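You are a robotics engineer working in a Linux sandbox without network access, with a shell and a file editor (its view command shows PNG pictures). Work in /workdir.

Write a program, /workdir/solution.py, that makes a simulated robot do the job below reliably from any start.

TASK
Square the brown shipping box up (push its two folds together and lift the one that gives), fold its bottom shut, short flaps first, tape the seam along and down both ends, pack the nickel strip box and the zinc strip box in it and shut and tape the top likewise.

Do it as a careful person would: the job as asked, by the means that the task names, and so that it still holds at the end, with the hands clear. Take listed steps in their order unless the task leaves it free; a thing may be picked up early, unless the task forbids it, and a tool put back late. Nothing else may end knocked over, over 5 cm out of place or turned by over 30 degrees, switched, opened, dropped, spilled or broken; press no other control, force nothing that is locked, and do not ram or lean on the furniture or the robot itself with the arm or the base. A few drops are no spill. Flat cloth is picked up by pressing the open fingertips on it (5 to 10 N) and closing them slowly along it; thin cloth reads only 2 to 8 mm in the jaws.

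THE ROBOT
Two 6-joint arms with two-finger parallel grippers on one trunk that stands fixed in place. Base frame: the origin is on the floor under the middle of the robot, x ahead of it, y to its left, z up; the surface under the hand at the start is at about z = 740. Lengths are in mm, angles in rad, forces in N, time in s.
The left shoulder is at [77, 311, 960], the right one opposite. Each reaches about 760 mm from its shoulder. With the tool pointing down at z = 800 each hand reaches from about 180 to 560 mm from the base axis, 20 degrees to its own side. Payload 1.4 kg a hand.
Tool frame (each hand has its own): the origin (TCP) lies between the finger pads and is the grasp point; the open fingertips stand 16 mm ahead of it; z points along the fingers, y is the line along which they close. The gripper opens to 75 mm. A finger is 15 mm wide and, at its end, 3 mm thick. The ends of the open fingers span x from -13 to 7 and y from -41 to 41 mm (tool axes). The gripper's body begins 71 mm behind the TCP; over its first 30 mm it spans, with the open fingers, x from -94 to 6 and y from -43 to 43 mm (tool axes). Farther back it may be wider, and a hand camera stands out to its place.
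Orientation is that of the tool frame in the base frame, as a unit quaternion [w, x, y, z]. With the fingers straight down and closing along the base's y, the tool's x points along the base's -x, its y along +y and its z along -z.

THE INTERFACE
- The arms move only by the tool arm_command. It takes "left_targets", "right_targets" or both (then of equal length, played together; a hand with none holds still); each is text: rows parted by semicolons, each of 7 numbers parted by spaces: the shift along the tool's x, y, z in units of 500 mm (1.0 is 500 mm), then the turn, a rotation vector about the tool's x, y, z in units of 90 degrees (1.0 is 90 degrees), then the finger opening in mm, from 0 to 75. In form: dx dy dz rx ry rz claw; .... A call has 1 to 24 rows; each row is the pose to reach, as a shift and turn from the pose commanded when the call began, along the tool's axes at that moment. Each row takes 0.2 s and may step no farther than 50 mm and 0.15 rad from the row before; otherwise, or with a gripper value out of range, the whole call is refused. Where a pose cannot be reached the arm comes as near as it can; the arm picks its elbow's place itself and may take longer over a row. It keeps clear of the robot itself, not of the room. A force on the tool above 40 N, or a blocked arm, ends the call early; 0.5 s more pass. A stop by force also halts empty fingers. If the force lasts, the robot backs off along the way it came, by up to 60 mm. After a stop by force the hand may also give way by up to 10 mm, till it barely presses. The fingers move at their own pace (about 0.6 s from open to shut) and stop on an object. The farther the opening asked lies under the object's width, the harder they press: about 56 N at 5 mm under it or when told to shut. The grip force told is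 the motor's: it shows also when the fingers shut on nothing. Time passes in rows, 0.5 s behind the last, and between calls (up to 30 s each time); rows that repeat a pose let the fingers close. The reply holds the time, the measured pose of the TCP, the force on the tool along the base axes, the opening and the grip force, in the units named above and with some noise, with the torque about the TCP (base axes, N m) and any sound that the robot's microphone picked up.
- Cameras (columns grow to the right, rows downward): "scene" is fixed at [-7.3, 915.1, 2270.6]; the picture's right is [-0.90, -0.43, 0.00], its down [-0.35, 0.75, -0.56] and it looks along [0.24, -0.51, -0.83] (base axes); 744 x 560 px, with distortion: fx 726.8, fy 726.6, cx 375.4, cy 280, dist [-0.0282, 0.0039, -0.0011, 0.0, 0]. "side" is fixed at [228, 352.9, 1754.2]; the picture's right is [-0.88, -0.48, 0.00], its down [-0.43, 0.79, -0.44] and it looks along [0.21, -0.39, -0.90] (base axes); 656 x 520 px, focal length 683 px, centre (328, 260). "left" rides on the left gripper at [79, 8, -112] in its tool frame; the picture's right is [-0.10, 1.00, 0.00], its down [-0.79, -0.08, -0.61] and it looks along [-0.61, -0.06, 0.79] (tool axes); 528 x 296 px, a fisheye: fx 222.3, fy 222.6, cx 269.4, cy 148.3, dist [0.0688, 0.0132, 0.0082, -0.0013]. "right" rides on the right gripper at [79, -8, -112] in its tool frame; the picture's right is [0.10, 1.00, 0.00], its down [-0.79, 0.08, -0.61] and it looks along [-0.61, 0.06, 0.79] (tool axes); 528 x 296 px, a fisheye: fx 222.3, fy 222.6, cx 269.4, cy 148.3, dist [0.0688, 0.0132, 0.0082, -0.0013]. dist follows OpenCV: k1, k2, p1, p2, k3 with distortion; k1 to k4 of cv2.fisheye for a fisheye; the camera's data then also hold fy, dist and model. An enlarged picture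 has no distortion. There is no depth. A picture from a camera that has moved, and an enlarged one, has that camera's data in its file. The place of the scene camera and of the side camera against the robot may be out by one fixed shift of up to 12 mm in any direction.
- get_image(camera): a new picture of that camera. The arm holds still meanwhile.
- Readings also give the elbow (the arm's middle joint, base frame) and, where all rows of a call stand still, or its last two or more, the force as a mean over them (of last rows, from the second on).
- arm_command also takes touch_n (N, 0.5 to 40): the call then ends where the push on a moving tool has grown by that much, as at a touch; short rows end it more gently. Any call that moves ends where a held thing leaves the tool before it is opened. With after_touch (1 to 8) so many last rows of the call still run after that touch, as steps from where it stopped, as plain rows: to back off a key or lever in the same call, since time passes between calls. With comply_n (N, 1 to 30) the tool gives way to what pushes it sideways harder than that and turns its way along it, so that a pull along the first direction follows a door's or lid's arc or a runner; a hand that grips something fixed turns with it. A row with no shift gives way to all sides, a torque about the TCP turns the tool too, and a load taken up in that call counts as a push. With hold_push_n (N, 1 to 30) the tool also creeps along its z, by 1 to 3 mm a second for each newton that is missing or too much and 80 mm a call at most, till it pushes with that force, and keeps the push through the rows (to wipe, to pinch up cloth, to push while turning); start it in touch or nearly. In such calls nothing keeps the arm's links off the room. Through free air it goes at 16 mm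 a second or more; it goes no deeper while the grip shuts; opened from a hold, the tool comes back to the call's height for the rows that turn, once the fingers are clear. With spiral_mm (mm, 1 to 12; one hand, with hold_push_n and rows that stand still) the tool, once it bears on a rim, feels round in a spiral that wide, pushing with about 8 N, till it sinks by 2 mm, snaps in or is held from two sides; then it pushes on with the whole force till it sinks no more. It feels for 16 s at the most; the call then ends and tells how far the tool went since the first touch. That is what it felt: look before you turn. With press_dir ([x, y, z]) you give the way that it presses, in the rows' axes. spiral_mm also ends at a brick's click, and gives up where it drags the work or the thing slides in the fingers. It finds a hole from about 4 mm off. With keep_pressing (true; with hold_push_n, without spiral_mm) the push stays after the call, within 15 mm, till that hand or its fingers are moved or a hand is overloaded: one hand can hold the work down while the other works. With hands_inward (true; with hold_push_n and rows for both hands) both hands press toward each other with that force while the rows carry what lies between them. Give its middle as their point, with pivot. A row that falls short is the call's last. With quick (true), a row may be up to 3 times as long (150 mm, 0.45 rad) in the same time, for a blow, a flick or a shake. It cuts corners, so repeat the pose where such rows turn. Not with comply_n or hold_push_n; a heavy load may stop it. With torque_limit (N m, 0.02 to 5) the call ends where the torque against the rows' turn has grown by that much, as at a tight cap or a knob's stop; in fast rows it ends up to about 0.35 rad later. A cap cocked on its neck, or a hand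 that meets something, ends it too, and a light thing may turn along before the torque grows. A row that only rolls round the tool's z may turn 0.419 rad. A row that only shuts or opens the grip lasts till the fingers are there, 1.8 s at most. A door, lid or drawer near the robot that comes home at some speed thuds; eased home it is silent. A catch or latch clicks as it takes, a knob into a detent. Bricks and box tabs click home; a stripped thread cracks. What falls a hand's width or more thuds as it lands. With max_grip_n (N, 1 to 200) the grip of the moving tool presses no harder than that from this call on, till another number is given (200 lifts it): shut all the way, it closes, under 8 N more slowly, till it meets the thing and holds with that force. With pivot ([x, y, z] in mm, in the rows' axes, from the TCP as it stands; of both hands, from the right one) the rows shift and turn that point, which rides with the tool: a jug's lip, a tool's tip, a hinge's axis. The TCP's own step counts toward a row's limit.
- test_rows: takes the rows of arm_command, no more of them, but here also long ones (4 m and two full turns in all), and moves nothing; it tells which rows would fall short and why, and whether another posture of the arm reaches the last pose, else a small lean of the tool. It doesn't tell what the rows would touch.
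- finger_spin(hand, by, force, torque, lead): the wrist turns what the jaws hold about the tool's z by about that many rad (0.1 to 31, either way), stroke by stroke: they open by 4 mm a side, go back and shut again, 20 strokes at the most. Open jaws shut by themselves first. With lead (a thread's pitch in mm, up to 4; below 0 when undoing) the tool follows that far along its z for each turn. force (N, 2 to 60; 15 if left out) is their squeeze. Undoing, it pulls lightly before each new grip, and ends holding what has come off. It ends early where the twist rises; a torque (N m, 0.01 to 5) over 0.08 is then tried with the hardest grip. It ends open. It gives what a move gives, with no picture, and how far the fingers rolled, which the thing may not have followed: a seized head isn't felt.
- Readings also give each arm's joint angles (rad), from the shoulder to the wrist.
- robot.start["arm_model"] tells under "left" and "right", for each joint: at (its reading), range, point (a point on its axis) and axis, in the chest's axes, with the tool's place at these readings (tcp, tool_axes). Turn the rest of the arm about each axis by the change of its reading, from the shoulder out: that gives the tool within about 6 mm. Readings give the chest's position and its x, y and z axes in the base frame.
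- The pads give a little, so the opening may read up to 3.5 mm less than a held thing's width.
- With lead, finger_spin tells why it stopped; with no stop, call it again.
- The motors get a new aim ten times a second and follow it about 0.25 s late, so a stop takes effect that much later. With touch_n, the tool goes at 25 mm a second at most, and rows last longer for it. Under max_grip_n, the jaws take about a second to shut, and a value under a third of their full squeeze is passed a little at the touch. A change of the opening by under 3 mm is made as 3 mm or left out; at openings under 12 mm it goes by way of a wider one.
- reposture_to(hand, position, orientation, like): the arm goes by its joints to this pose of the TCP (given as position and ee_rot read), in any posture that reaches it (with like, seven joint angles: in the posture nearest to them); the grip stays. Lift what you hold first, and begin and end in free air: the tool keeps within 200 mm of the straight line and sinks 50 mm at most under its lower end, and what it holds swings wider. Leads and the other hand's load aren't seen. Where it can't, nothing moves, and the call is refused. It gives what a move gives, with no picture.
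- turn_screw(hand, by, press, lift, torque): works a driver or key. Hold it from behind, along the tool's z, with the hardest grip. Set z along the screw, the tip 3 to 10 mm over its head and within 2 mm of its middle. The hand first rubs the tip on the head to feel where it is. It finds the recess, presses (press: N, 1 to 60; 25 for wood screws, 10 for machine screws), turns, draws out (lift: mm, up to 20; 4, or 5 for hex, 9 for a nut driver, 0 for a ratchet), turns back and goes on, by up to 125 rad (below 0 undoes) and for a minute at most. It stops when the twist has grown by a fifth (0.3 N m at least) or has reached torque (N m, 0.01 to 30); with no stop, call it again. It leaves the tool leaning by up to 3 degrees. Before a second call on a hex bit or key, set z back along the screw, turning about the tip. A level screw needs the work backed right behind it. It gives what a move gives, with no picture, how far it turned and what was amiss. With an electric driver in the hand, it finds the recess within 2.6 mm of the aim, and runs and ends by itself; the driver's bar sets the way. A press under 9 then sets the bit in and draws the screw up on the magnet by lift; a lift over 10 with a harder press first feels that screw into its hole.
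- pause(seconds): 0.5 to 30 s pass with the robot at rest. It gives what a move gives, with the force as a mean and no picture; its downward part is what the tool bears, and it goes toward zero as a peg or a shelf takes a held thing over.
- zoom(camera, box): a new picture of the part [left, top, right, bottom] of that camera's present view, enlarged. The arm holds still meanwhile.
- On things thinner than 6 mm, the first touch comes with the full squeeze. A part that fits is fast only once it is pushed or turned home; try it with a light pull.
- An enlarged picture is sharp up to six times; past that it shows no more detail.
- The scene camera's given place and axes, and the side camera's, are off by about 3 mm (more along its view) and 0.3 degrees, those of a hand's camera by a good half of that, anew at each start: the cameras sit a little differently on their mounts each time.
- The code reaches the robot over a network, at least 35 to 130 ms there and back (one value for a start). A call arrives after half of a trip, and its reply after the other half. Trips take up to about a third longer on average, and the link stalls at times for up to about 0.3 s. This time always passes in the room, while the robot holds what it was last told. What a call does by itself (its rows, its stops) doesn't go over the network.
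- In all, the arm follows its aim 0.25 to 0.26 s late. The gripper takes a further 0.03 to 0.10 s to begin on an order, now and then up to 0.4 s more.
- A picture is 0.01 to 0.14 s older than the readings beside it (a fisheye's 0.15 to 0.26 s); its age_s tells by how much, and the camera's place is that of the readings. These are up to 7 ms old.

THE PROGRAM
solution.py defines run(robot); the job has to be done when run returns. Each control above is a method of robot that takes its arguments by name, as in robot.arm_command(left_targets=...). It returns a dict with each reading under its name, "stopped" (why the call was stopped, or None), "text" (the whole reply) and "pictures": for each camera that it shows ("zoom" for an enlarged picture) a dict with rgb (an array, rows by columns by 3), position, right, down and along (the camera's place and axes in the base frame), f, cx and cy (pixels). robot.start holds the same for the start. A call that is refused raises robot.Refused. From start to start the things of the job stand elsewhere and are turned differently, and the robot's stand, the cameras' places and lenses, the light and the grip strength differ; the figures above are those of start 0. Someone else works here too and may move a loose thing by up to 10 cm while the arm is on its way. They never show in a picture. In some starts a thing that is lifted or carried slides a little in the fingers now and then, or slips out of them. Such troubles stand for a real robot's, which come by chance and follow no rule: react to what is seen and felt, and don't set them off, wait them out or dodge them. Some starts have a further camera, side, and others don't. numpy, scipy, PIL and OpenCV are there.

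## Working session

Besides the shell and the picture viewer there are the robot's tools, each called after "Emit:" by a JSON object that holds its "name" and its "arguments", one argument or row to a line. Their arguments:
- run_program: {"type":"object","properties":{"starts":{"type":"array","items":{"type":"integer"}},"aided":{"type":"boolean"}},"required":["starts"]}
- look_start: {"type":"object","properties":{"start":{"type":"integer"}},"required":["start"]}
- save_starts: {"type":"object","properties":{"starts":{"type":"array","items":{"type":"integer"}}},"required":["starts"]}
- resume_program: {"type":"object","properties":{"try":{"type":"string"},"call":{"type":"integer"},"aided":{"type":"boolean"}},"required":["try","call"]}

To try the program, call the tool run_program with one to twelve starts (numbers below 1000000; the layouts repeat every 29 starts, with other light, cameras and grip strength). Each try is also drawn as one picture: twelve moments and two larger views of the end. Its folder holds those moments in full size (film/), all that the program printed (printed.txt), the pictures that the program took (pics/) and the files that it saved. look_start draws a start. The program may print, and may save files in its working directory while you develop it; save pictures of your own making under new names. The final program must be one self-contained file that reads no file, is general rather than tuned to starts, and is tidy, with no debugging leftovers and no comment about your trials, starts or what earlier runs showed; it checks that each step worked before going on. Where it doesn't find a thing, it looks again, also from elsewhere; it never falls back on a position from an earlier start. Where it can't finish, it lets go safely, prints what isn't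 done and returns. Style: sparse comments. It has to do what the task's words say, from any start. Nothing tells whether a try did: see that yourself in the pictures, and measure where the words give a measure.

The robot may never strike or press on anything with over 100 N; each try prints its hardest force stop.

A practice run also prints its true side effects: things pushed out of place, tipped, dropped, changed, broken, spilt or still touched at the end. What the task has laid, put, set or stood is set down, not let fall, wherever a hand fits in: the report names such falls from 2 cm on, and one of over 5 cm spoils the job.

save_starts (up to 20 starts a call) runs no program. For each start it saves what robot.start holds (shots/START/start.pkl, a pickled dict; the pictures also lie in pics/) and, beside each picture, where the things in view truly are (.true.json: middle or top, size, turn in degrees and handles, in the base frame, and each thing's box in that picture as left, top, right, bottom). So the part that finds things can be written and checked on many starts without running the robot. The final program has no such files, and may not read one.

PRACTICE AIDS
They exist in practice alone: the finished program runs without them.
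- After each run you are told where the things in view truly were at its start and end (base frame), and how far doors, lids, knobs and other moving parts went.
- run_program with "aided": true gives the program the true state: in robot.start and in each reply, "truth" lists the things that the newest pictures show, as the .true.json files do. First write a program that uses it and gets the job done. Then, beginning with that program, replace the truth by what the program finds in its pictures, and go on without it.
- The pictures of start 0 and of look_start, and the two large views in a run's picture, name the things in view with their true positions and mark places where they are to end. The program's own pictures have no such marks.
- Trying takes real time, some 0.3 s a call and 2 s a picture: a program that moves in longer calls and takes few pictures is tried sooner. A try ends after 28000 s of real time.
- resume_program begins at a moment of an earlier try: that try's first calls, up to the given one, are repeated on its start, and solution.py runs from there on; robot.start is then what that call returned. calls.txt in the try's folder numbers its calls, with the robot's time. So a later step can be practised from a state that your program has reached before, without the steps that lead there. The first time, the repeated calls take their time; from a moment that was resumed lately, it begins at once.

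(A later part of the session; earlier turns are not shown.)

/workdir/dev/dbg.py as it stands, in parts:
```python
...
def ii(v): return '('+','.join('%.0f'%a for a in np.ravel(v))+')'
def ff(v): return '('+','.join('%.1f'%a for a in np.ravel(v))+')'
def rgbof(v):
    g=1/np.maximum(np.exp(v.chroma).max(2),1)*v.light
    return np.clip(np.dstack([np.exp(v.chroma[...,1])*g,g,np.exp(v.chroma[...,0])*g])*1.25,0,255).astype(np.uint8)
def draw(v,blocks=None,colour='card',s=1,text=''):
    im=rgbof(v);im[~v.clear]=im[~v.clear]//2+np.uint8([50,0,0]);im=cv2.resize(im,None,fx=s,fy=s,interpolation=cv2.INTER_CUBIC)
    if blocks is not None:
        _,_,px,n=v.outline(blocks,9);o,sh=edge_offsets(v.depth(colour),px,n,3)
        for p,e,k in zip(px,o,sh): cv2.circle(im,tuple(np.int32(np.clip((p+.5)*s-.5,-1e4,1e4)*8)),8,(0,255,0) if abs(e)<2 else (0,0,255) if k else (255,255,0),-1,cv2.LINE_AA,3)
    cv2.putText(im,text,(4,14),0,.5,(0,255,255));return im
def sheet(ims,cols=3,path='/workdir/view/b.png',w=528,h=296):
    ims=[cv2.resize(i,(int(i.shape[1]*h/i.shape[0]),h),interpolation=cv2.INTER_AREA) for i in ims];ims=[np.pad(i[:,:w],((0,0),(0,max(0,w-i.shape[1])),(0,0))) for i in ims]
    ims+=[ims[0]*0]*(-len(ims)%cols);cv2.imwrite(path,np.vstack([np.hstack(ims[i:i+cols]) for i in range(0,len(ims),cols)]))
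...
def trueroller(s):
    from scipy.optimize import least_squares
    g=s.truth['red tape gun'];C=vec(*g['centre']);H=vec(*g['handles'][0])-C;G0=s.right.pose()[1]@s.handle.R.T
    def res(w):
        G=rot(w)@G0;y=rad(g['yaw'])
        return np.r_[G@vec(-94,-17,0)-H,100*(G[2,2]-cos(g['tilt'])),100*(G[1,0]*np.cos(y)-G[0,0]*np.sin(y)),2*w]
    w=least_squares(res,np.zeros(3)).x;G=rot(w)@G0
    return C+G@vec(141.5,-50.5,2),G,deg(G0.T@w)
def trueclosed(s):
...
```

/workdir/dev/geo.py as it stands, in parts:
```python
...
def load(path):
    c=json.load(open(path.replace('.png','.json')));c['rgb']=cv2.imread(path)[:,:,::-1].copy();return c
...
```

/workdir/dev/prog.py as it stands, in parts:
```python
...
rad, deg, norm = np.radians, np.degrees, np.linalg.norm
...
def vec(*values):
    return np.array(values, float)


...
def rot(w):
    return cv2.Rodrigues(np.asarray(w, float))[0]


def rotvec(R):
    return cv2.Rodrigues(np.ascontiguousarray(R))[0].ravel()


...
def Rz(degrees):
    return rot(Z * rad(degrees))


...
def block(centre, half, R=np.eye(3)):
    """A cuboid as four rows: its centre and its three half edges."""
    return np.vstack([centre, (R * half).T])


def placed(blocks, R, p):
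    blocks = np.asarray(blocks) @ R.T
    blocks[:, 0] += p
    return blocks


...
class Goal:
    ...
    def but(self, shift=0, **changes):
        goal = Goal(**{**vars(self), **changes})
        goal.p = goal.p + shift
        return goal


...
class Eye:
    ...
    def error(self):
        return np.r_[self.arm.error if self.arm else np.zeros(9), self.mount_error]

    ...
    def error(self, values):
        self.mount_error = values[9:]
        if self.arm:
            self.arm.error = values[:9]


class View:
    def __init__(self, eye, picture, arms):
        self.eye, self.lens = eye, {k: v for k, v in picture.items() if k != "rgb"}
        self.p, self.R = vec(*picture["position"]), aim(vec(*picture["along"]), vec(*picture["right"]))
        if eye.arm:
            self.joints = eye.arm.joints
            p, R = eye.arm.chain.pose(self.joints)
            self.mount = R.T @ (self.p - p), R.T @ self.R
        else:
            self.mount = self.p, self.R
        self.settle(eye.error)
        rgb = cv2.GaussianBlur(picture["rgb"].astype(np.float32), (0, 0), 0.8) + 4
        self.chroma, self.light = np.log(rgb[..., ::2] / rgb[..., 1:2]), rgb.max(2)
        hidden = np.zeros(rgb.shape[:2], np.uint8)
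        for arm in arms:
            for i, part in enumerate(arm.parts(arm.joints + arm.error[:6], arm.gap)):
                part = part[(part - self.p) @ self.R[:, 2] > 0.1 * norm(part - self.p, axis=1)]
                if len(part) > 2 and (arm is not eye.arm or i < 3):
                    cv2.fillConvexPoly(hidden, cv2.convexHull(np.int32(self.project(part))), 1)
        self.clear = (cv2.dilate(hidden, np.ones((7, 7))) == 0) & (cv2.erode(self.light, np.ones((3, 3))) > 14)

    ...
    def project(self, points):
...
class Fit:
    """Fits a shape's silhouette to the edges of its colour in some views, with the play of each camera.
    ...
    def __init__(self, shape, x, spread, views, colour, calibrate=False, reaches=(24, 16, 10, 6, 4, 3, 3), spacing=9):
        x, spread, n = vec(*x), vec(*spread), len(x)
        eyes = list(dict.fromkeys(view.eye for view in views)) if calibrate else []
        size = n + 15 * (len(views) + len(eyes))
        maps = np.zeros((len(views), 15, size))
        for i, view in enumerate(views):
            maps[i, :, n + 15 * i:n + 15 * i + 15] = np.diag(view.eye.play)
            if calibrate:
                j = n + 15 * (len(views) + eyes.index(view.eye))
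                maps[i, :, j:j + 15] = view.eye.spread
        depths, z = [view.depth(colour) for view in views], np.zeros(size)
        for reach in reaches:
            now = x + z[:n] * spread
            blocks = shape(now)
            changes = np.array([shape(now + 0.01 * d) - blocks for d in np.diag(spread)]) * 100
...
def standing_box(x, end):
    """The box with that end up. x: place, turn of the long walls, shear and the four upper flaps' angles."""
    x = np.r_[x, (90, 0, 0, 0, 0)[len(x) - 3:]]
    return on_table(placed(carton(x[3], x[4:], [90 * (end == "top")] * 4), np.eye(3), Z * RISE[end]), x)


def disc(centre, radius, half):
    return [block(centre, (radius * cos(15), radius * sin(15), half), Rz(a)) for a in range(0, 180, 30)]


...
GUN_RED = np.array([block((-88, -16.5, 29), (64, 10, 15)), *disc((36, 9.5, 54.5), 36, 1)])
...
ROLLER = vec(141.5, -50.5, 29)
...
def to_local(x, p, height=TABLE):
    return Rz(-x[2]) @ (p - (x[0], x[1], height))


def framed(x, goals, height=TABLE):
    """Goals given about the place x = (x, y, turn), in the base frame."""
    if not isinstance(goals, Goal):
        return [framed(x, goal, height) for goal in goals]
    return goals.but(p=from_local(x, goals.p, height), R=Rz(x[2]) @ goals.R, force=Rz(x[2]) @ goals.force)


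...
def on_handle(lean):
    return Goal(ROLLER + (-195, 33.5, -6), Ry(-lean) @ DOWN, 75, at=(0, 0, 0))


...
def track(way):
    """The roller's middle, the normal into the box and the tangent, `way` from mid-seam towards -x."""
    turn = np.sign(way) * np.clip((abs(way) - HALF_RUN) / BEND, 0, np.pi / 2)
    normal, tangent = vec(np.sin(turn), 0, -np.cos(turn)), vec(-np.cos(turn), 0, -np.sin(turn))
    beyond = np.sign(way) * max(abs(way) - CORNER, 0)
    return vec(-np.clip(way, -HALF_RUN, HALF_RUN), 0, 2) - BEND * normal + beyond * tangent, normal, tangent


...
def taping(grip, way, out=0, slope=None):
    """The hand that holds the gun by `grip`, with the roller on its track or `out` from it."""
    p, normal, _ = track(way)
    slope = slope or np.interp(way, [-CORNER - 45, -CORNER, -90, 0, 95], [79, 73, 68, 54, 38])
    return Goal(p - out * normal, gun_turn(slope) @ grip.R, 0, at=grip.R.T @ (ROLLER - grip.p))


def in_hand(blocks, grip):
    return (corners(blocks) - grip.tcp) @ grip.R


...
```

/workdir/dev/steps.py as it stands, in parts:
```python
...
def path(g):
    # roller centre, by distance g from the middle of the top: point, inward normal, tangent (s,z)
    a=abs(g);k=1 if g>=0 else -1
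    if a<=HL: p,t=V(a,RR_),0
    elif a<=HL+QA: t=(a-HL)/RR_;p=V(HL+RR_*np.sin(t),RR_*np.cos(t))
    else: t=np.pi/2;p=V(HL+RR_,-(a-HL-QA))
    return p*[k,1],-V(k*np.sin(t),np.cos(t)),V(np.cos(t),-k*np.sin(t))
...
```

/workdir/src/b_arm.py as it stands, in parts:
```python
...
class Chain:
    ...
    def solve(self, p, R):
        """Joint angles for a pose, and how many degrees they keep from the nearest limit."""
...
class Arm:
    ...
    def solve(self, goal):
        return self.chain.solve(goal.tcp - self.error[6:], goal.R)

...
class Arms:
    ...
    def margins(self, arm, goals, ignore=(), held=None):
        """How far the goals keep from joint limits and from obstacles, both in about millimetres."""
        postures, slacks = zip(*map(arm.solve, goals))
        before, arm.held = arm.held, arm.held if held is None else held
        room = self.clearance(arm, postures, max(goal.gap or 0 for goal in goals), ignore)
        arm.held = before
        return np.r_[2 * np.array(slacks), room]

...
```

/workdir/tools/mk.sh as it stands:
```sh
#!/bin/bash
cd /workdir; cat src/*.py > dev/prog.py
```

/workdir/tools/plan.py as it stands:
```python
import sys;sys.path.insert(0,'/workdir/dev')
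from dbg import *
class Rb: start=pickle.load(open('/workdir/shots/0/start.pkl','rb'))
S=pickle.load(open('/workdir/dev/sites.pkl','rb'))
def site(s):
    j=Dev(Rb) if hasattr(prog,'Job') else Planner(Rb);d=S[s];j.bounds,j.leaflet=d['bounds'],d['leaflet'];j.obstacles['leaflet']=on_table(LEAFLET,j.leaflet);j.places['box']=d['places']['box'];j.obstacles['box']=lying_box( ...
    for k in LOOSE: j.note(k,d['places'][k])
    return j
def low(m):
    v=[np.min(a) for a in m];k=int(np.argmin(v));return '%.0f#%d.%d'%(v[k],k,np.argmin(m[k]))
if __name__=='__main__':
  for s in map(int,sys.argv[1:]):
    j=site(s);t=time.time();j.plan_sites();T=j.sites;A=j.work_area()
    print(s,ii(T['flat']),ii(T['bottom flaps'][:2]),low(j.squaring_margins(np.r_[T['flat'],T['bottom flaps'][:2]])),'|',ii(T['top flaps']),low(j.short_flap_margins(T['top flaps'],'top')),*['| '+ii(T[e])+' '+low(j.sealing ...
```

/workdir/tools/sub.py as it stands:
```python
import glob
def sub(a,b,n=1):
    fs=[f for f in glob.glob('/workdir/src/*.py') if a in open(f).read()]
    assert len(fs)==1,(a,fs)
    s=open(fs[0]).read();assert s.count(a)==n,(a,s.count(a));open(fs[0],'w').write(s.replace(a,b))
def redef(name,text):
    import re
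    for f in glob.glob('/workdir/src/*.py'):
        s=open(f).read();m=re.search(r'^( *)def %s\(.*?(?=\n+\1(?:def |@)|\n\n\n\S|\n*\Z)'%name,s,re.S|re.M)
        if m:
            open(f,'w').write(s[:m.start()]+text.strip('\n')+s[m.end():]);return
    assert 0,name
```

View /workdir/view/b.png

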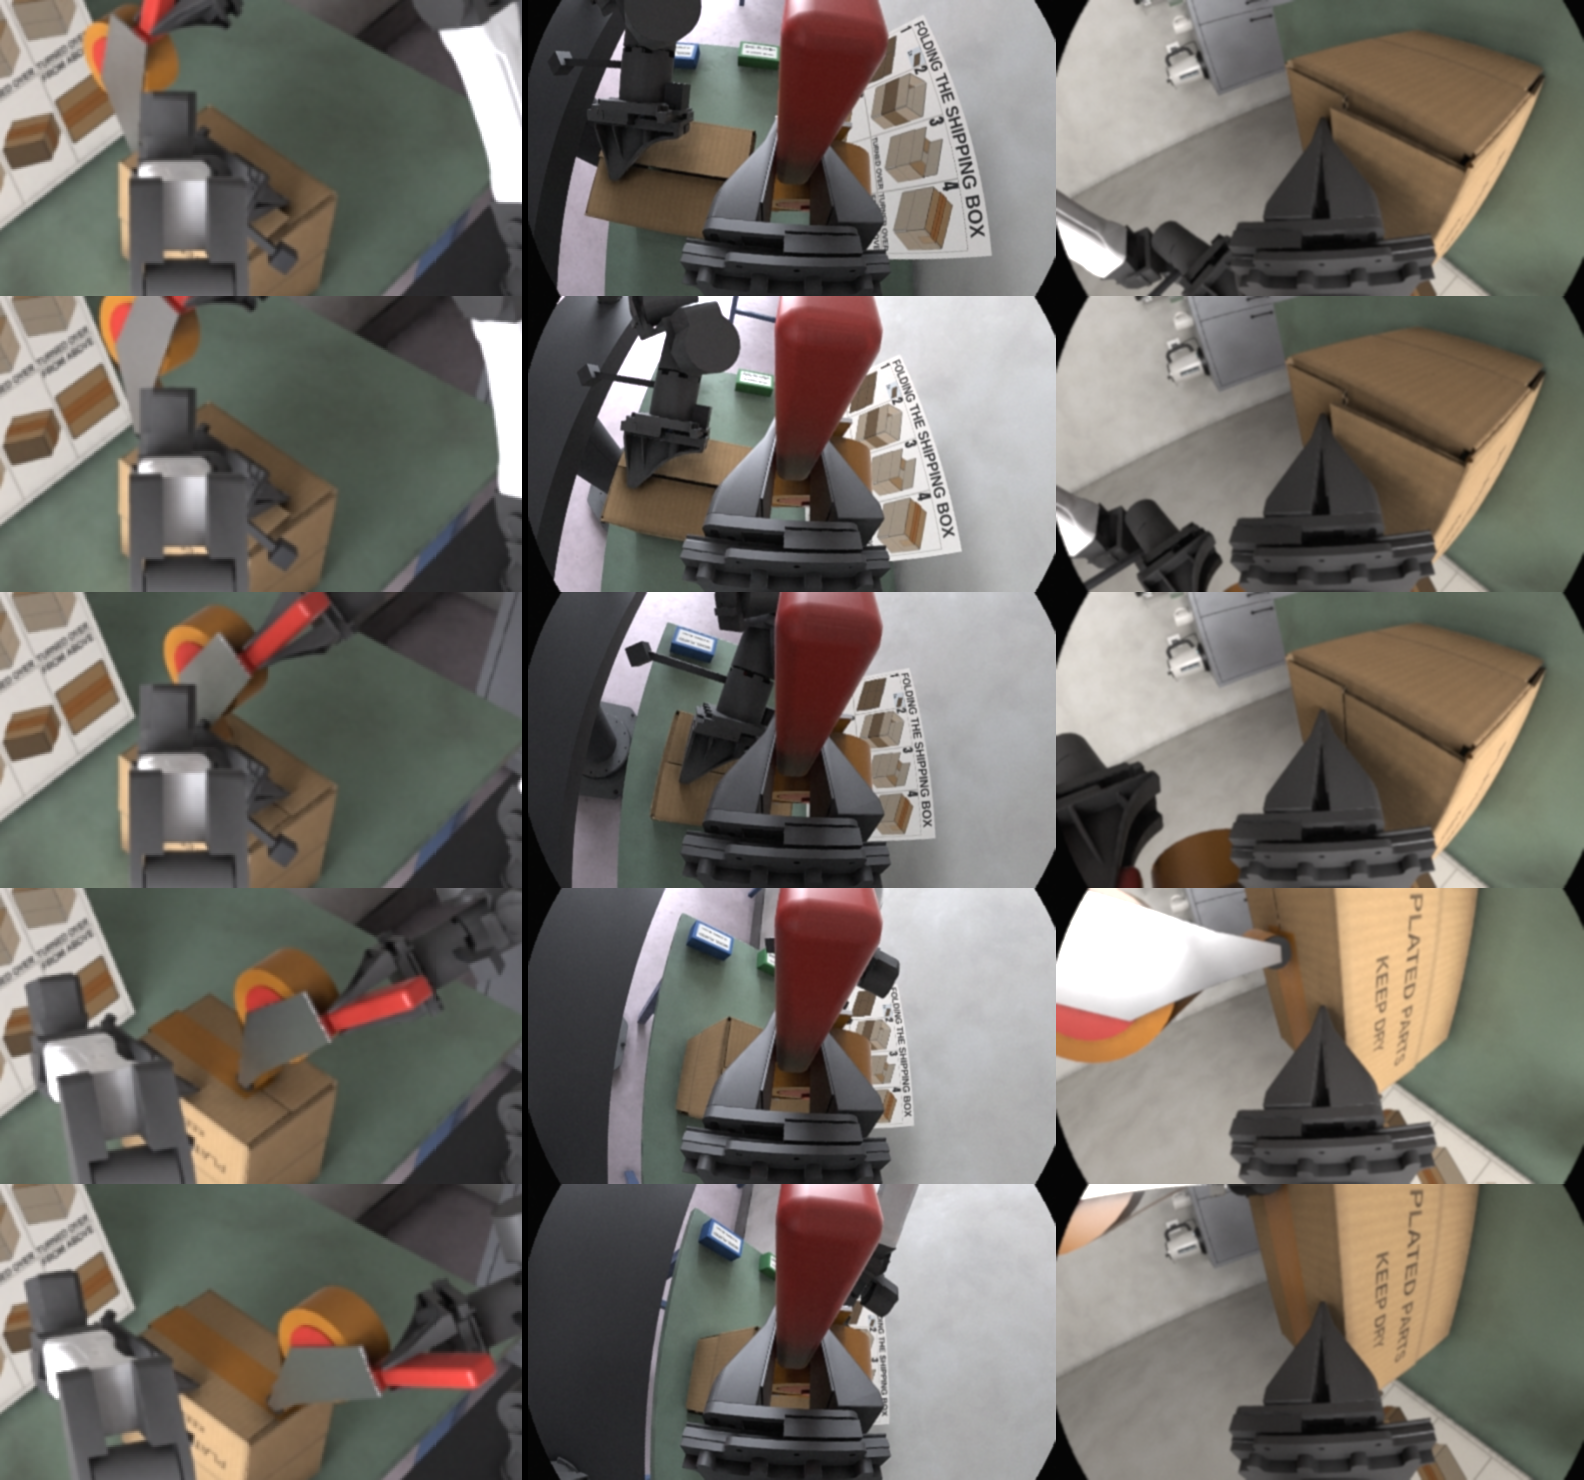

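```bash
cd /workdir && grep flat runs/071_start3/log.txt | head -1; cat > /tmp/t.py <<'E'
import sys;sys.path.insert(0,'/workdir/tools')
from plan import *
j=site(3);arm=j.right
def m(x,b,way,steer,slope=None):
    g=on_handle(b);G=taping(g,way,-5,slope);n=track(way)[1];G=framed(x,G.but(R=rot(-n*rad(steer))@G.R),RIM['bottom'])
    q,s=arm.solve(G);mm=j.margins(arm,[G],("table","gun",*MOVABLE),in_hand(GUN,g));return '%3.0f/%3.0f j5=%2.0f'%(s,mm[1],deg(q[4]))
for x in((395,-178,-3.5),(410,-178,0),(410,-140,5),(410,-100,12),(410,-220,-5)):
  for b in(20,30,38):
    print(x,b,' | '.join(' '.join(m(x,b,w,s)[:7] for s in(-5,0,5))+m(x,b,w,0)[7:] for w in(-170,95,170)))
for s in(4,8,1,12,26,18,19,15,0,16):
    j=site(s);x=j.places['gun']
    print(s,ii(x),*['%d:%s'%(b,ii(j.margins(j.right,[framed(x,on_handle(b))],('table','gun','arm','box')))) for b in(-8,0,10,20,30,40)])
E
python3 /tmp/t.py
```

```text
{'flat': '(386,-88,-10)', 'bottom flaps': '(350,-104,80)', 'top flaps': '(350,-80,90)', 'bottom': '(390,-178,-4,33,46)', 'top': '(444,-191,-4,18,43)', 'landing': '(385,-89,0)'}
(395, -178, -3.5) 20  23/112  18/113  13/115 j5=20 |  16/ 88  10/ 89  -7/102 j5=12 |  -1/ 30  10/ 37  12/ 43 j5=12
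(395, -178, -3.5) 30  21/112  20/113  17/115 j5=30 |  12/ 88  18/ 89   2/ 90 j5=20 |  -2/ 34  14/ 43   9/ 48 j5=18
(395, -178, -3.5) 38  19/112  19/113  17/115 j5=38 |   7/ 87  18/ 89   7/ 90 j5=29 |  -8/ 41  10/ 47  -0/ 48 j5=26
(410, -178, 0) 20  13/100   7/101  -3/ 92 j5=20 |  11/100   1/102 -13/109 j5=13 |  -3/ 41   8/ 48  15/ 53 j5=15
(410, -178, 0) 30  13/100  10/101   6/100 j5=29 |  20/100  12/102  -4/107 j5=18 |   0/ 42  13/ 49  17/ 55 j5=18
(410, -178, 0) 38  11/100  10/101   8/100 j5=37 |  20/100  17/102   2/100 j5=24 |   0/ 45  14/ 53  18/ 61 j5=22
(410, -140, 5) 20  12/100   8/ 99  -1/ 94 j5=20 |  13/102  10/100  -4/106 j5=12 |   5/ 48  10/ 54  16/ 58 j5=12
(410, -140, 5) 30  11/100  10/ 99   6/ 97 j5=29 |  23/102  17/100  10/ 99 j5=19 |  12/ 47  16/ 53  16/ 59 j5=18
(410, -140, 5) 38   9/100   9/ 99   8/ 97 j5=38 |  20/102  25/100  17/ 99 j5=27 |  16/ 48  16/ 56  16/ 61 j5=25
(410, -100, 12) 20   3/101  -2/ 93 -14/ 54 j5=20 |  13/101  10/100  -1/102 j5=12 |   9/ 59  10/ 62  15/ 61 j5=12
(410, -100, 12) 30   2/101   1/ 99  -3/ 87 j5=29 |  23/101  17/100  15/ 99 j5=19 |  12/ 59  17/ 62  17/ 61 j5=19
(410, -100, 12) 38   0/101   1/ 99  -1/ 93 j5=37 |  25/101  25/100  21/ 99 j5=27 |  16/ 58  17/ 62  17/ 61 j5=26
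(410, -220, -5) 20  10/ 97   3/ 99  -8/ 80 j5=20 |   0/ 98 -14/104 -20/ 97 j5=17 |  -8/ 33  -3/ 44   7/ 50 j5=21
(410, -220, -5) 30  11/ 97   8/ 99   3/100 j5=29 |   9/ 99  -7/109 -15/111 j5=20 |  -8/ 36  -3/ 46   9/ 53 j5=23
(410, -220, -5) 38  11/ 97   9/ 99   6/100 j5=37 |  13/ 99  -3/107 -12/119 j5=22 | -10/ 37  -5/ 52  10/ 60 j5=25
4 (322,-404,9) -8:(101,24) 0:(87,10) 10:(70,-13) 20:(55,-18) 30:(41,-10) 40:(29,-6)
8 (340,-380,0) -8:(105,41) 0:(89,27) 10:(70,4) 20:(51,-15) 30:(33,1) 40:(16,11)
1 (375,-344,6) -8:(100,77) 0:(103,62) 10:(82,39) 20:(62,21) 30:(43,10) 40:(26,27)
12 (389,-388,5) -8:(95,90) 0:(114,76) 10:(96,53) 20:(76,35) 30:(58,22) 40:(41,37)
26 (389,-488,5) -8:(84,92) 0:(103,77) 10:(123,56) 20:(105,40) 30:(89,30) 40:(75,43)
18 (402,-439,8) -8:(87,104) 0:(106,89) 10:(115,67) 20:(97,49) 30:(80,35) 40:(65,43)
19 (419,-429,10) -8:(83,122) 0:(103,107) 10:(122,85) 20:(103,66) 30:(86,53) 40:(70,56)
15 (420,-485,0) -8:(75,121) 0:(96,106) 10:(122,84) 20:(114,65) 30:(95,51) 40:(78,54)
0 (560,-465,6) -8:(-24,131) 0:(4,131) 10:(36,142) 20:(67,156) 30:(94,172) 40:(118,185)
16 (502,-562,-2) -8:(-12,153) 0:(14,171) 10:(44,181) 20:(73,163) 30:(98,151) 40:(120,146)
```

```bash
cd /workdir && python3 - <<'E'
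import sys;sys.path.insert(0,'tools')
from sub import *
sub('''        self.eye, self.lens = eye, {k: v for k, v in picture.items() if k != "rgb"}
''','''        self.eye, self.play, self.lens = eye, eye.play, {k: v for k, v in picture.items() if k != "rgb"}
''')
sub('np.diag(view.eye.play)','np.diag(view.play)')
sub('''def in_hand(blocks, grip):''','''def slid(grip, x):
    """The grip after the held thing has shifted by x[:3] and turned by x[3:] degrees about it."""
    R = rot(-rad(x[3:]))
    return grip.but(p=grip.p - R @ x[:3], R=R @ grip.R)


def carried(blocks, grip, p, R):
    return placed(blocks, R @ grip.R.T, p - R @ grip.R.T @ grip.p)


def in_hand(blocks, grip):''')
E
tools/mk.sh; cat > tools/gunfit.py <<'E'
import sys;sys.path.insert(0,'/workdir/dev')
from dbg import *
F=sorted(glob.glob('/workdir/runs/%s/probe_*.pkl'%sys.argv[1]));ims=[]
for i,f in enumerate(F[:int(sys.argv[2])]):
    V,pose,grip,P,G,b,x,h=pickle.load(open(f,'rb'));S,Rv,Lv=V
    for v in V: v.play=v.eye.play*2
    S.play=S.play*0
    fb=Fit(lambda y:standing_box(np.r_[y,[90]*5],'bottom'),x,(5,5,2),[S,Lv,Rv],'card',reaches=(10,6,4,3,3))
    Rv.play=Rv.play*0
    f1=Fit(lambda y:carried(GUN_RED[:1],slid(grip,y),*pose),np.zeros(6),(6,1,6,.5,4,.5),[Rv],'red',spacing=4)
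    g1=slid(grip,f1.x)
    f2=Fit(lambda y:carried(GUN_RED,slid(g1,y),*pose),np.zeros(6),(2,2,3,1,1.5,1),[S],'red',reaches=(6,4,3,3,2),spacing=4)
    g2=slid(g1,f2.x)
    r=lambda g:pose[0]+pose[1]@g.R.T@(ROLLER-g.p)
    t=to_local(b,P,h)
    print(i,'box',ff(fb.x-b),'%.2f'%fb.score,'|',ff(f1.x),'%.2f'%f1.score,'|',ff(f2.x),'%.2f %d'%(f2.score,f2.matched),'true',ii(t),'err',ii(to_local(x,r(grip),h)-t),ii(to_local(fb.x,r(g1),h)-t),ii(to_local(fb.x,r(g2),h)-t))
    if i in(0,6,12):
        c=S.project(vec(x[0],x[1]-60,920)[None])[0].astype(int)*3;crop=lambda im:im[max(c[1]-255,0):c[1]+255,c[0]-450:c[0]+450]
        ims+=[crop(draw(S,fb.blocks,s=3)),crop(draw(S,f2.blocks,'red',3)),draw(Rv,f1.blocks,'red')]
sheet(ims,3)
E
python3 tools/gunfit.py 071_start3 16
```

```text
0 box (-0.2,-1.6,0.4) 0.75 | (-3.2,0.4,-7.7,0.0,4.2,0.0) 0.70 | (0.0,0.0,0.0,0.0,0.0,0.0) 0.00 0 true (122,-5,-40) err (2,8,1) (5,27,5) (5,27,5)
1 box (-0.4,-1.5,0.4) 0.76 | (-2.6,-0.3,-3.7,-0.0,1.1,0.1) 0.79 | (0.0,0.0,0.0,0.0,0.0,0.0) 0.00 0 true (116,-5,-52) err (-6,8,1) (-3,12,4) (-3,12,4)
2 box (0.4,-1.3,0.6) 0.77 | (-3.8,-0.1,-2.7,-0.0,1.0,0.0) 0.79 | (0.0,0.0,0.0,0.0,0.0,0.0) 0.00 0 true (117,-3,-49) err (-7,9,-0) (-4,11,4) (-4,11,4)
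3 box (-0.1,-1.6,0.7) 0.77 | (-2.5,-0.3,-1.2,-0.0,0.1,0.2) 0.77 | (0.0,0.0,0.0,0.0,0.0,0.0) 0.00 0 true (116,-6,-19) err (-8,11,2) (-4,8,4) (-4,8,4)
4 box (-1.2,-1.0,-0.2) 0.78 | (-1.8,-0.5,-1.4,-0.0,-0.1,0.1) 0.77 | (0.0,0.0,0.0,0.0,0.0,0.0) 0.00 0 true (109,6,8) err (-2,7,2) (1,3,4) (1,3,4)
5 box (-1.1,-1.0,-0.3) 0.75 | (-3.9,-0.3,-10.9,-0.0,6.7,0.2) 0.75 | (0.0,0.0,0.0,0.0,0.0,0.0) 0.00 0 true (85,-8,13) err (-1,9,1) (1,37,5) (1,37,5)
6 box (-1.1,-1.2,-0.4) 0.71 | (-3.7,-0.4,-9.5,0.1,5.7,0.3) 0.67 | (0.0,0.0,0.0,0.0,0.0,0.0) 0.00 0 true (55,-7,13) err (0,9,1) (1,33,5) (1,33,5)
7 box (-0.8,-1.5,-0.9) 0.76 | (-1.8,0.0,-0.8,-0.0,-0.5,-0.0) 0.74 | (0.0,0.0,0.0,0.0,0.0,0.0) 0.00 0 true (37,-10,13) err (-2,11,1) (1,5,2) (1,5,2)
8 box (0.9,-2.9,-0.5) 0.76 | (-3.5,-0.1,-12.1,-0.0,6.9,0.1) 0.80 | (0.0,0.0,0.0,0.0,0.0,0.0) 0.00 0 true (6,-10,13) err (-2,11,2) (-3,42,6) (-3,42,6)
9 box (1.0,-3.5,-0.4) 0.75 | (-3.7,0.7,-12.7,-0.0,7.1,-0.0) 1.00 | (0.0,0.0,0.0,0.0,0.0,0.0) 0.00 0 true (-19,-14,14) err (-2,11,2) (-1,44,6) (-1,44,6)
10 box (1.0,-3.2,-0.2) 0.76 | (-1.9,0.3,-0.9,-0.0,-0.4,0.1) 0.47 | (0.0,0.0,0.0,0.0,0.0,0.0) 0.00 0 true (-39,-13,13) err (-3,12,3) (-1,7,5) (-1,7,5)
11 box (0.8,-2.4,0.4) 0.75 | (-1.2,0.6,-3.3,-0.1,-0.4,0.1) 0.53 | (0.0,0.0,0.0,0.0,0.0,0.0) 0.00 0 true (-65,-14,14) err (-4,13,1) (-1,9,2) (-1,9,2)
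12 box (1.2,-1.7,0.5) 0.74 | (-1.8,3.3,-17.1,-0.3,-1.1,-0.4) 0.88 | (0.0,0.0,0.0,0.0,0.0,0.0) 0.00 0 true (-86,-8,13) err (-8,16,2) (-6,22,4) (-6,22,4)
13 box (1.2,-1.9,0.5) 0.73 | (2.4,3.0,-6.6,-0.2,0.6,-0.2) 0.66 | (0.0,0.0,0.0,0.0,0.0,0.0) 0.00 0 true (-86,-11,14) err (-8,16,1) (-2,17,1) (-2,17,1)
14 box (1.3,-1.9,0.4) 0.73 | (2.2,2.9,-6.6,-0.2,1.3,-0.1) 0.69 | (0.0,0.0,0.0,0.0,0.0,0.0) 0.00 0 true (-97,-12,13) err (-6,17,3) (0,20,3) (0,20,3)
15 box (1.5,-1.5,0.2) 0.71 | (-1.0,1.0,-13.3,0.0,8.0,0.1) 0.73 | (0.0,0.0,0.0,0.0,0.0,0.0) 0.00 0 true (-116,10,-21) err (12,-4,7) (3,36,17) (3,36,17)
```

View /workdir/view/b.png

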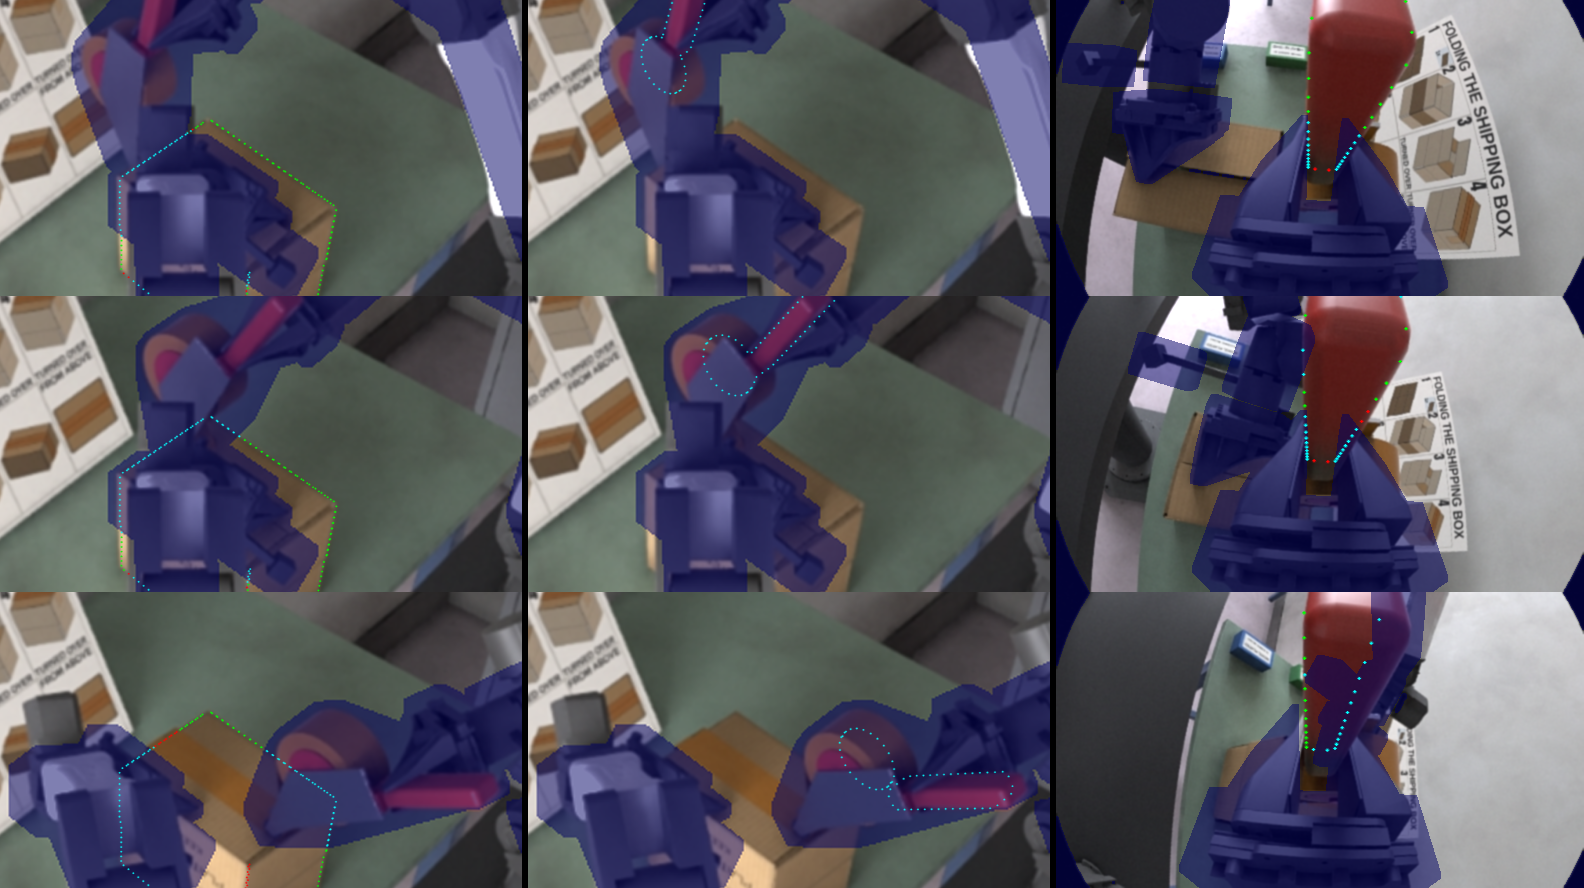

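```bash
cd /workdir && cat > tools/gunfit.py <<'E'
import sys;sys.path.insert(0,'/workdir/dev')
from dbg import *
F=sorted(glob.glob('/workdir/runs/%s/probe_*.pkl'%sys.argv[1]));ims=[]
UNDER=np.array([GUN_RED[0],*disc((36,9.5,4.5),36,1)]);g=None
for i,f in enumerate(F[:int(sys.argv[2])]):
    V,pose,grip,P,G,b,x,h=pickle.load(open(f,'rb'));S,Rv,Lv=V;g=g or grip
    S.play=S.eye.play*0
    fb=Fit(lambda y:standing_box(np.r_[y,[90]*5],'bottom'),x,(5,5,2),[S],'card',reaches=(6,4,3,3))
    S.clear[:]=True
    f2=Fit(lambda y:carried(UNDER,slid(g,y),*pose),np.zeros(6),(4,2,4,.7,3,1),[S],'red',reaches=(8,6,4,3,2,2),spacing=4)
    g=slid(g,f2.x)
    r=lambda g:pose[0]+pose[1]@g.R.T@(ROLLER-g.p)
    t=to_local(b,P,h)
    print(i,'box',ff(fb.x-b),'%.2f %d'%(fb.score,fb.matched),'|',ff(f2.x),'%.2f %d'%(f2.score,f2.matched),'true',ii(t),'err',ii(to_local(fb.x,r(grip),h)-t),ii(to_local(fb.x,r(g),h)-t),ff(deg(rotvec(G.T@pose[1]@g.R.T))))
    if i in(0,6,12):
        c=S.project(r(g)[None]+(0,0,90))[0].astype(int)*5;crop=lambda im:im[max(c[1]-255,0):c[1]+255,c[0]-450:c[0]+450]
        ims+=[crop(draw(S,f2.blocks,'red',5))]
sheet(ims,3)
E
python3 tools/gunfit.py 071_start3 16
```

```text
0 box (-0.6,-1.7,1.2) 0.83 109 | (-1.1,1.1,-2.9,0.2,-1.2,-1.2) 0.62 104 true (122,-5,-40) err (6,3,1) (3,2,3) (0.5,-0.2,0.4)
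1 box (-0.7,-1.6,1.2) 0.84 107 | (-1.1,0.8,-1.0,0.3,0.1,1.0) 0.59 93 true (116,-5,-52) err (-2,3,1) (-2,4,4) (-0.7,0.1,-0.4)
2 box (0.1,-1.4,1.3) 0.83 106 | (1.1,-0.4,-0.0,0.1,-0.3,0.3) 0.61 101 true (117,-3,-49) err (-3,4,-0) (-2,3,2) (1.5,-0.4,-0.4)
3 box (-0.2,-1.7,1.2) 0.83 106 | (-0.7,0.2,0.3,0.1,-0.0,0.1) 0.61 102 true (116,-6,-19) err (-4,6,2) (-2,5,4) (1.2,-0.2,-0.2)
4 box (-1.4,-1.0,0.4) 0.84 109 | (2.3,-0.5,-1.4,0.1,0.3,-0.4) 0.62 105 true (109,6,8) err (2,1,2) (3,2,3) (0.0,-0.4,0.1)
5 box (-1.5,-0.9,0.5) 0.82 101 | (-1.4,0.1,2.6,-0.0,0.5,-0.2) 0.64 104 true (85,-8,13) err (3,2,1) (3,3,2) (0.6,-0.2,-0.1)
6 box (-1.6,-0.7,0.6) 0.82 94 | (1.4,-0.4,-0.2,-0.3,0.7,-0.3) 0.70 123 true (55,-7,13) err (4,2,1) (3,5,1) (1.4,0.8,-0.3)
7 box (-1.6,-0.4,0.6) 0.80 87 | (-0.8,-0.2,0.4,0.4,-0.4,0.2) 0.70 120 true (37,-10,13) err (3,4,1) (2,5,1) (1.1,0.5,-0.4)
8 box (0.9,-3.0,-0.7) 0.59 68 | (-1.8,-1.1,-1.1,1.0,0.7,-0.2) 0.72 130 true (6,-10,13) err (1,7,2) (-3,12,3) (1.0,1.5,-0.4)
9 box (1.1,-3.6,-0.7) 0.59 70 | (-1.6,-1.1,-1.4,-0.4,-0.0,0.7) 0.69 119 true (-19,-14,14) err (1,7,2) (-3,14,4) (1.5,1.0,0.6)
10 box (0.9,-3.4,0.1) 0.58 66 | (-1.1,0.3,-0.9,-0.0,-0.4,-0.1) 0.71 124 true (-39,-13,13) err (-0,7,3) (-5,14,6) (1.9,0.7,0.2)
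11 box (0.5,-2.5,1.1) 0.58 66 | (-0.4,1.0,-0.1,-0.0,-0.4,0.3) 0.65 105 true (-65,-14,14) err (-1,8,1) (-4,13,4) (1.6,0.5,-0.2)
12 box (0.9,-1.5,0.7) 0.58 64 | (-1.6,-1.3,-2.2,-0.4,0.0,0.4) 0.65 110 true (-86,-8,13) err (-5,9,2) (-10,17,6) (-1.3,1.6,1.0)
13 box (1.0,-1.7,0.6) 0.57 64 | (0.1,0.6,0.4,-0.3,0.2,0.1) 0.64 108 true (-86,-11,14) err (-5,9,1) (-9,16,6) (-0.0,1.1,0.5)
14 box (1.1,-1.7,0.6) 0.57 64 | (-0.4,0.3,0.1,-0.3,0.2,-0.2) 0.64 108 true (-97,-12,13) err (-3,10,3) (-8,18,8) (-0.2,1.5,0.8)
15 box (-12.1,-1.3,-0.3) 0.32 36 | (4.1,-1.4,-6.1,-0.2,0.2,-1.2) 0.65 114 true (-116,10,-21) err (10,-4,7) (8,11,9) (0.1,-0.1,-0.0)
```

View /workdir/view/b.png

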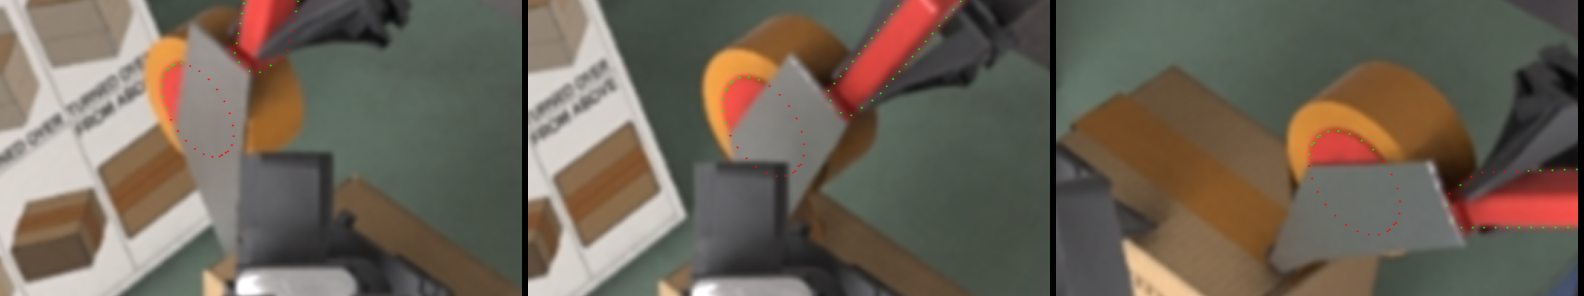

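```bash
cd /workdir && cat > /tmp/t.py <<'E'
import sys;sys.path.insert(0,'/workdir/dev')
from dbg import *
F=sorted(glob.glob('/workdir/runs/071_start3/probe_*.pkl'));ims=[]
for i,k in((13,0),(10,2),(13,2)):
    V,pose,grip,P,G,b,x,h=pickle.load(open(F[i],'rb'));v=V[k]
    g=np.stack(np.meshgrid(np.arange(-130,130,.5),np.arange(90,-90,-.5)),2);pts=np.c_[g.reshape(-1,2),np.full(g.size//2,2)]@Rz(b[2]).T+(b[0],b[1],h)
    px=v.project(pts).reshape(g.shape).astype(np.float32);im=cv2.remap(rgbof(v),px[...,0],px[...,1],cv2.INTER_CUBIC)
    for y in(-73.5,-24,0,24,73.5):
        for xx in range(0,520,20): cv2.circle(im,(xx,int((90-y)*2)),1,(255,255,0),-1)
    ims.append(im);print(b,x)
cv2.imwrite('/workdir/view/b.png',np.hstack(ims))
E
python3 /tmp/t.py
```

```text
[ 391.72 -170.73   -5.  ] [ 395.27 -178.14   -3.51]
[ 391.72 -170.73   -5.  ] [ 395.27 -178.14   -3.51]
[ 391.72 -170.73   -5.  ] [ 395.27 -178.14   -3.51]
```

View /workdir/view/b.png

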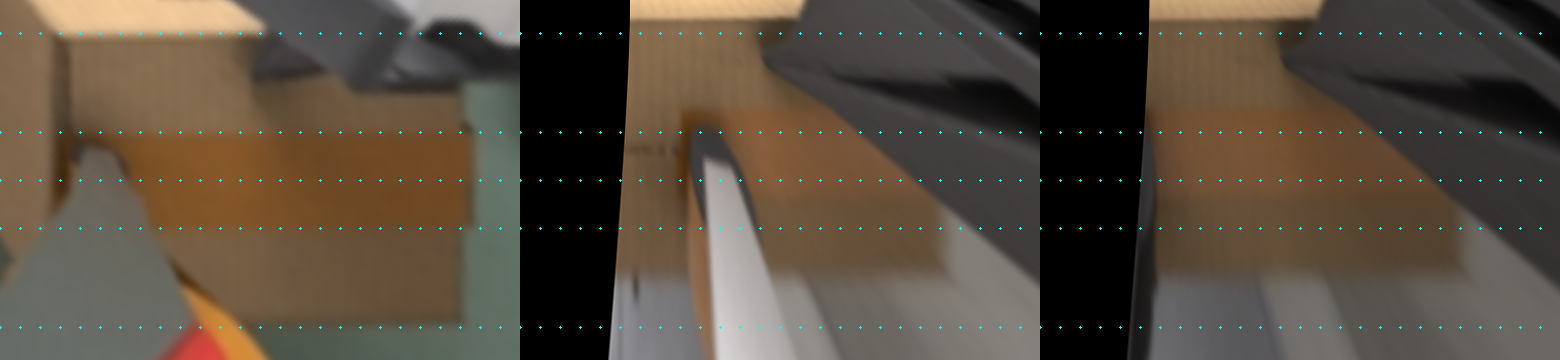

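```bash
cd /workdir && cat > /tmp/t.py <<'E'
import sys;sys.path.insert(0,'/workdir/dev')
from dbg import *
F=sorted(glob.glob('/workdir/runs/071_start3/probe_*.pkl'));ims=[]
UNDER=np.array([GUN_RED[0],*disc((36,9.5,4.5),36,1)])
for i in(7,10,13):
    V,pose,grip,P,G,b,x,h=pickle.load(open(F[i],'rb'));S=V[0];S.clear[:]=True;S.play=S.eye.play*0
    o=P-G@vec(141.5,-50.5,31)
    im=draw(S,placed(UNDER,G,o),'red',6)
    for q in((141.5,-50.5,0),(141.5,-50.5,58)):
        cv2.circle(im,tuple(np.int32((S.project((o+G@q)[None])[0]+.5)*6)),3,(255,255,0),-1)
    c=S.project(P[None]+(-50,0,70))[0].astype(int)*6;ims.append(im[max(c[1]-300,0):c[1]+300,c[0]-450:c[0]+450])
    f=Fit(lambda y:placed(UNDER,rot(rad(y[3:]))@G,o+y[:3]),np.zeros(6),(3,3,.01,.01,.01,.01),[S],'red',reaches=(6,4,3,2,2),spacing=4);print(f.x,f.score,S.eye.error[9:])
sheet(ims,3)
E
python3 /tmp/t.py
```

```text
[ 2.56 -0.86  0.    0.    0.   -0.  ] 0.7052023121387283 [ 0.06 -0.62  5.77 -0.   -0.    0.  ]
[-0.98  0.    0.    0.   -0.   -0.  ] 0.7052023121387283 [ 0.06 -0.62  5.77 -0.   -0.    0.  ]
[-5.75  4.61 -0.   -0.   -0.    0.  ] 0.6325301204819277 [ 0.06 -0.62  5.77 -0.   -0.    0.  ]
```

View /workdir/view/b.png

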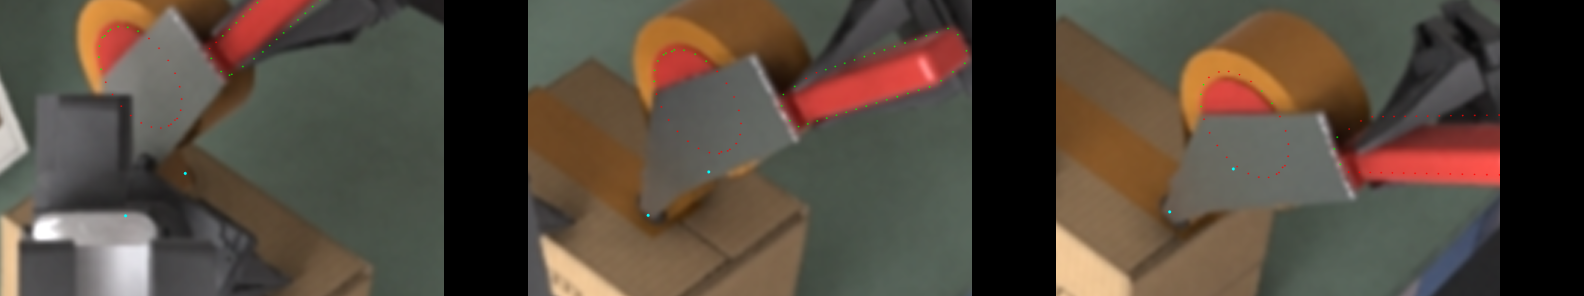

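```bash
cd /workdir && sed -i 's/C+G@vec(141.5,-50.5,2)/C+G@vec(141.5,-50.5,0)/' dev/dbg.py && cat > tools/gunfit.py <<'E'
import sys;sys.path.insert(0,'/workdir/dev')
from dbg import *
F=sorted(glob.glob('/workdir/runs/%s/probe_*.pkl'%sys.argv[1]));ims=[]
def rounded(c,h,r): return [block(c,vec(*h)-r*vec(*k)) for k in ((0,1,1),(1,0,1),(1,1,0),(.3,.3,1),(.3,1,.3),(1,.3,.3))]
H=np.array(rounded((-88,-16.5,29),(64,10.5,15),4))
UNDER=np.array([*H,*disc((36,9.5,4.5),36,1)])
for i,f in enumerate(F[:int(sys.argv[2])]):
    V,pose,grip,P,G,b,x,h=pickle.load(open(f,'rb'));S,Rv,Lv=V
    if sys.argv[1][:3]=='071': P=P-2*G[:,2]
    S.play=S.eye.play*0;Rv.play=S.play;S.clear[:]=True;Rv.clear[:]=True
    r=lambda g:pose[0]+pose[1]@g.R.T@(ROLLER-g.p);o=[]
    for views in([S],[Rv],[S,Rv]):
        f2=Fit(lambda y:carried(UNDER if S in views else H,slid(grip,y),*pose),np.zeros(6),(5,.7,5,.3,3,.5),views,'red',reaches=(12,8,6,4,3,2,2),spacing=3)
        o+=['|',ff(f2.x[[0,2,4]]),'%.2f'%f2.score,ii(r(slid(grip,f2.x))-P)]
        if i==0: ims.append(draw(views[-1],f2.blocks,'red'))
    print(i,'read',ii(r(grip)-P),*o)
sheet(ims[1:],2)
E
python3 tools/gunfit.py 071_start3 13
```

```text
0 read (5,1,1) | (-2.1,-5.8,-2.5) 0.48 (2,-1,4) | (-3.7,0.3,-0.2) 0.50 (3,1,5) | (-3.4,-0.9,0.5) 0.39 (2,4,4)
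1 read (-3,2,1) | (-5.4,-7.1,-1.5) 0.51 (-5,4,7) | (-4.1,0.4,-0.3) 0.51 (-4,1,5) | (-4.4,-1.8,1.2) 0.38 (-3,8,6)
2 read (-3,3,-0) | (-3.0,-4.2,-0.0) 0.58 (-3,7,3) | (-5.3,0.6,0.1) 0.51 (-3,3,5) | (-3.0,-1.6,1.5) 0.38 (-3,10,3)
3 read (-3,5,2) | (-5.3,-7.9,-1.4) 0.57 (-5,8,7) | (-4.4,0.8,0.1) 0.53 (-3,4,6) | (-4.1,-1.5,1.3) 0.40 (-4,11,6)
4 read (1,-1,2) | (-2.7,-8.4,-1.5) 0.61 (-1,2,5) | (-3.7,0.5,-0.1) 0.50 (1,-3,6) | (-1.8,-3.9,1.6) 0.38 (-2,8,5)
5 read (2,0,1) | (-6.1,-6.2,-0.5) 0.74 (-1,5,6) | (-3.6,1.2,-0.3) 0.53 (2,-2,4) | (-3.3,-2.0,1.3) 0.55 (1,7,4)
6 read (3,-0,1) | (-2.1,-4.2,0.2) 0.68 (1,5,3) | (-3.6,1.2,-0.3) 0.52 (2,-2,5) | (-3.6,-1.3,1.4) 0.55 (2,6,5)
7 read (1,2,1) | (-3.1,-1.9,0.7) 0.69 (-1,6,3) | (-3.3,3.8,-2.6) 0.50 (-1,-11,4) | (-3.7,-0.9,0.9) 0.57 (-1,6,4)
8 read (2,1,2) | (-4.5,-2.6,1.1) 0.77 (-1,8,5) | (-3.0,0.7,-0.4) 0.52 (2,-1,5) | (-3.1,-1.2,0.8) 0.68 (1,5,5)
9 read (2,1,2) | (-6.5,-6.0,0.1) 0.69 (-2,8,7) | (-3.1,-0.2,0.1) 0.54 (2,2,6) | (-3.3,-1.6,1.1) 0.54 (-1,7,4)
10 read (1,2,3) | (-8.4,-8.0,-0.4) 0.74 (-4,9,9) | (-2.7,0.0,0.0) 0.54 (1,2,6) | (-3.2,-1.9,1.4) 0.49 (-2,9,5)
11 read (0,2,1) | (-7.5,-7.1,-0.0) 0.71 (-5,10,6) | (-3.4,-1.8,1.1) 0.57 (0,8,5) | (-4.7,-6.5,0.8) 0.52 (-3,12,3)
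12 read (-3,5,2) | (-11.1,-11.5,-0.3) 0.63 (-10,16,10) | (0.1,4.5,1.4) 0.24 (-3,5,2) | (-9.4,-10.8,-1.2) 0.43 (-9,12,9)
```

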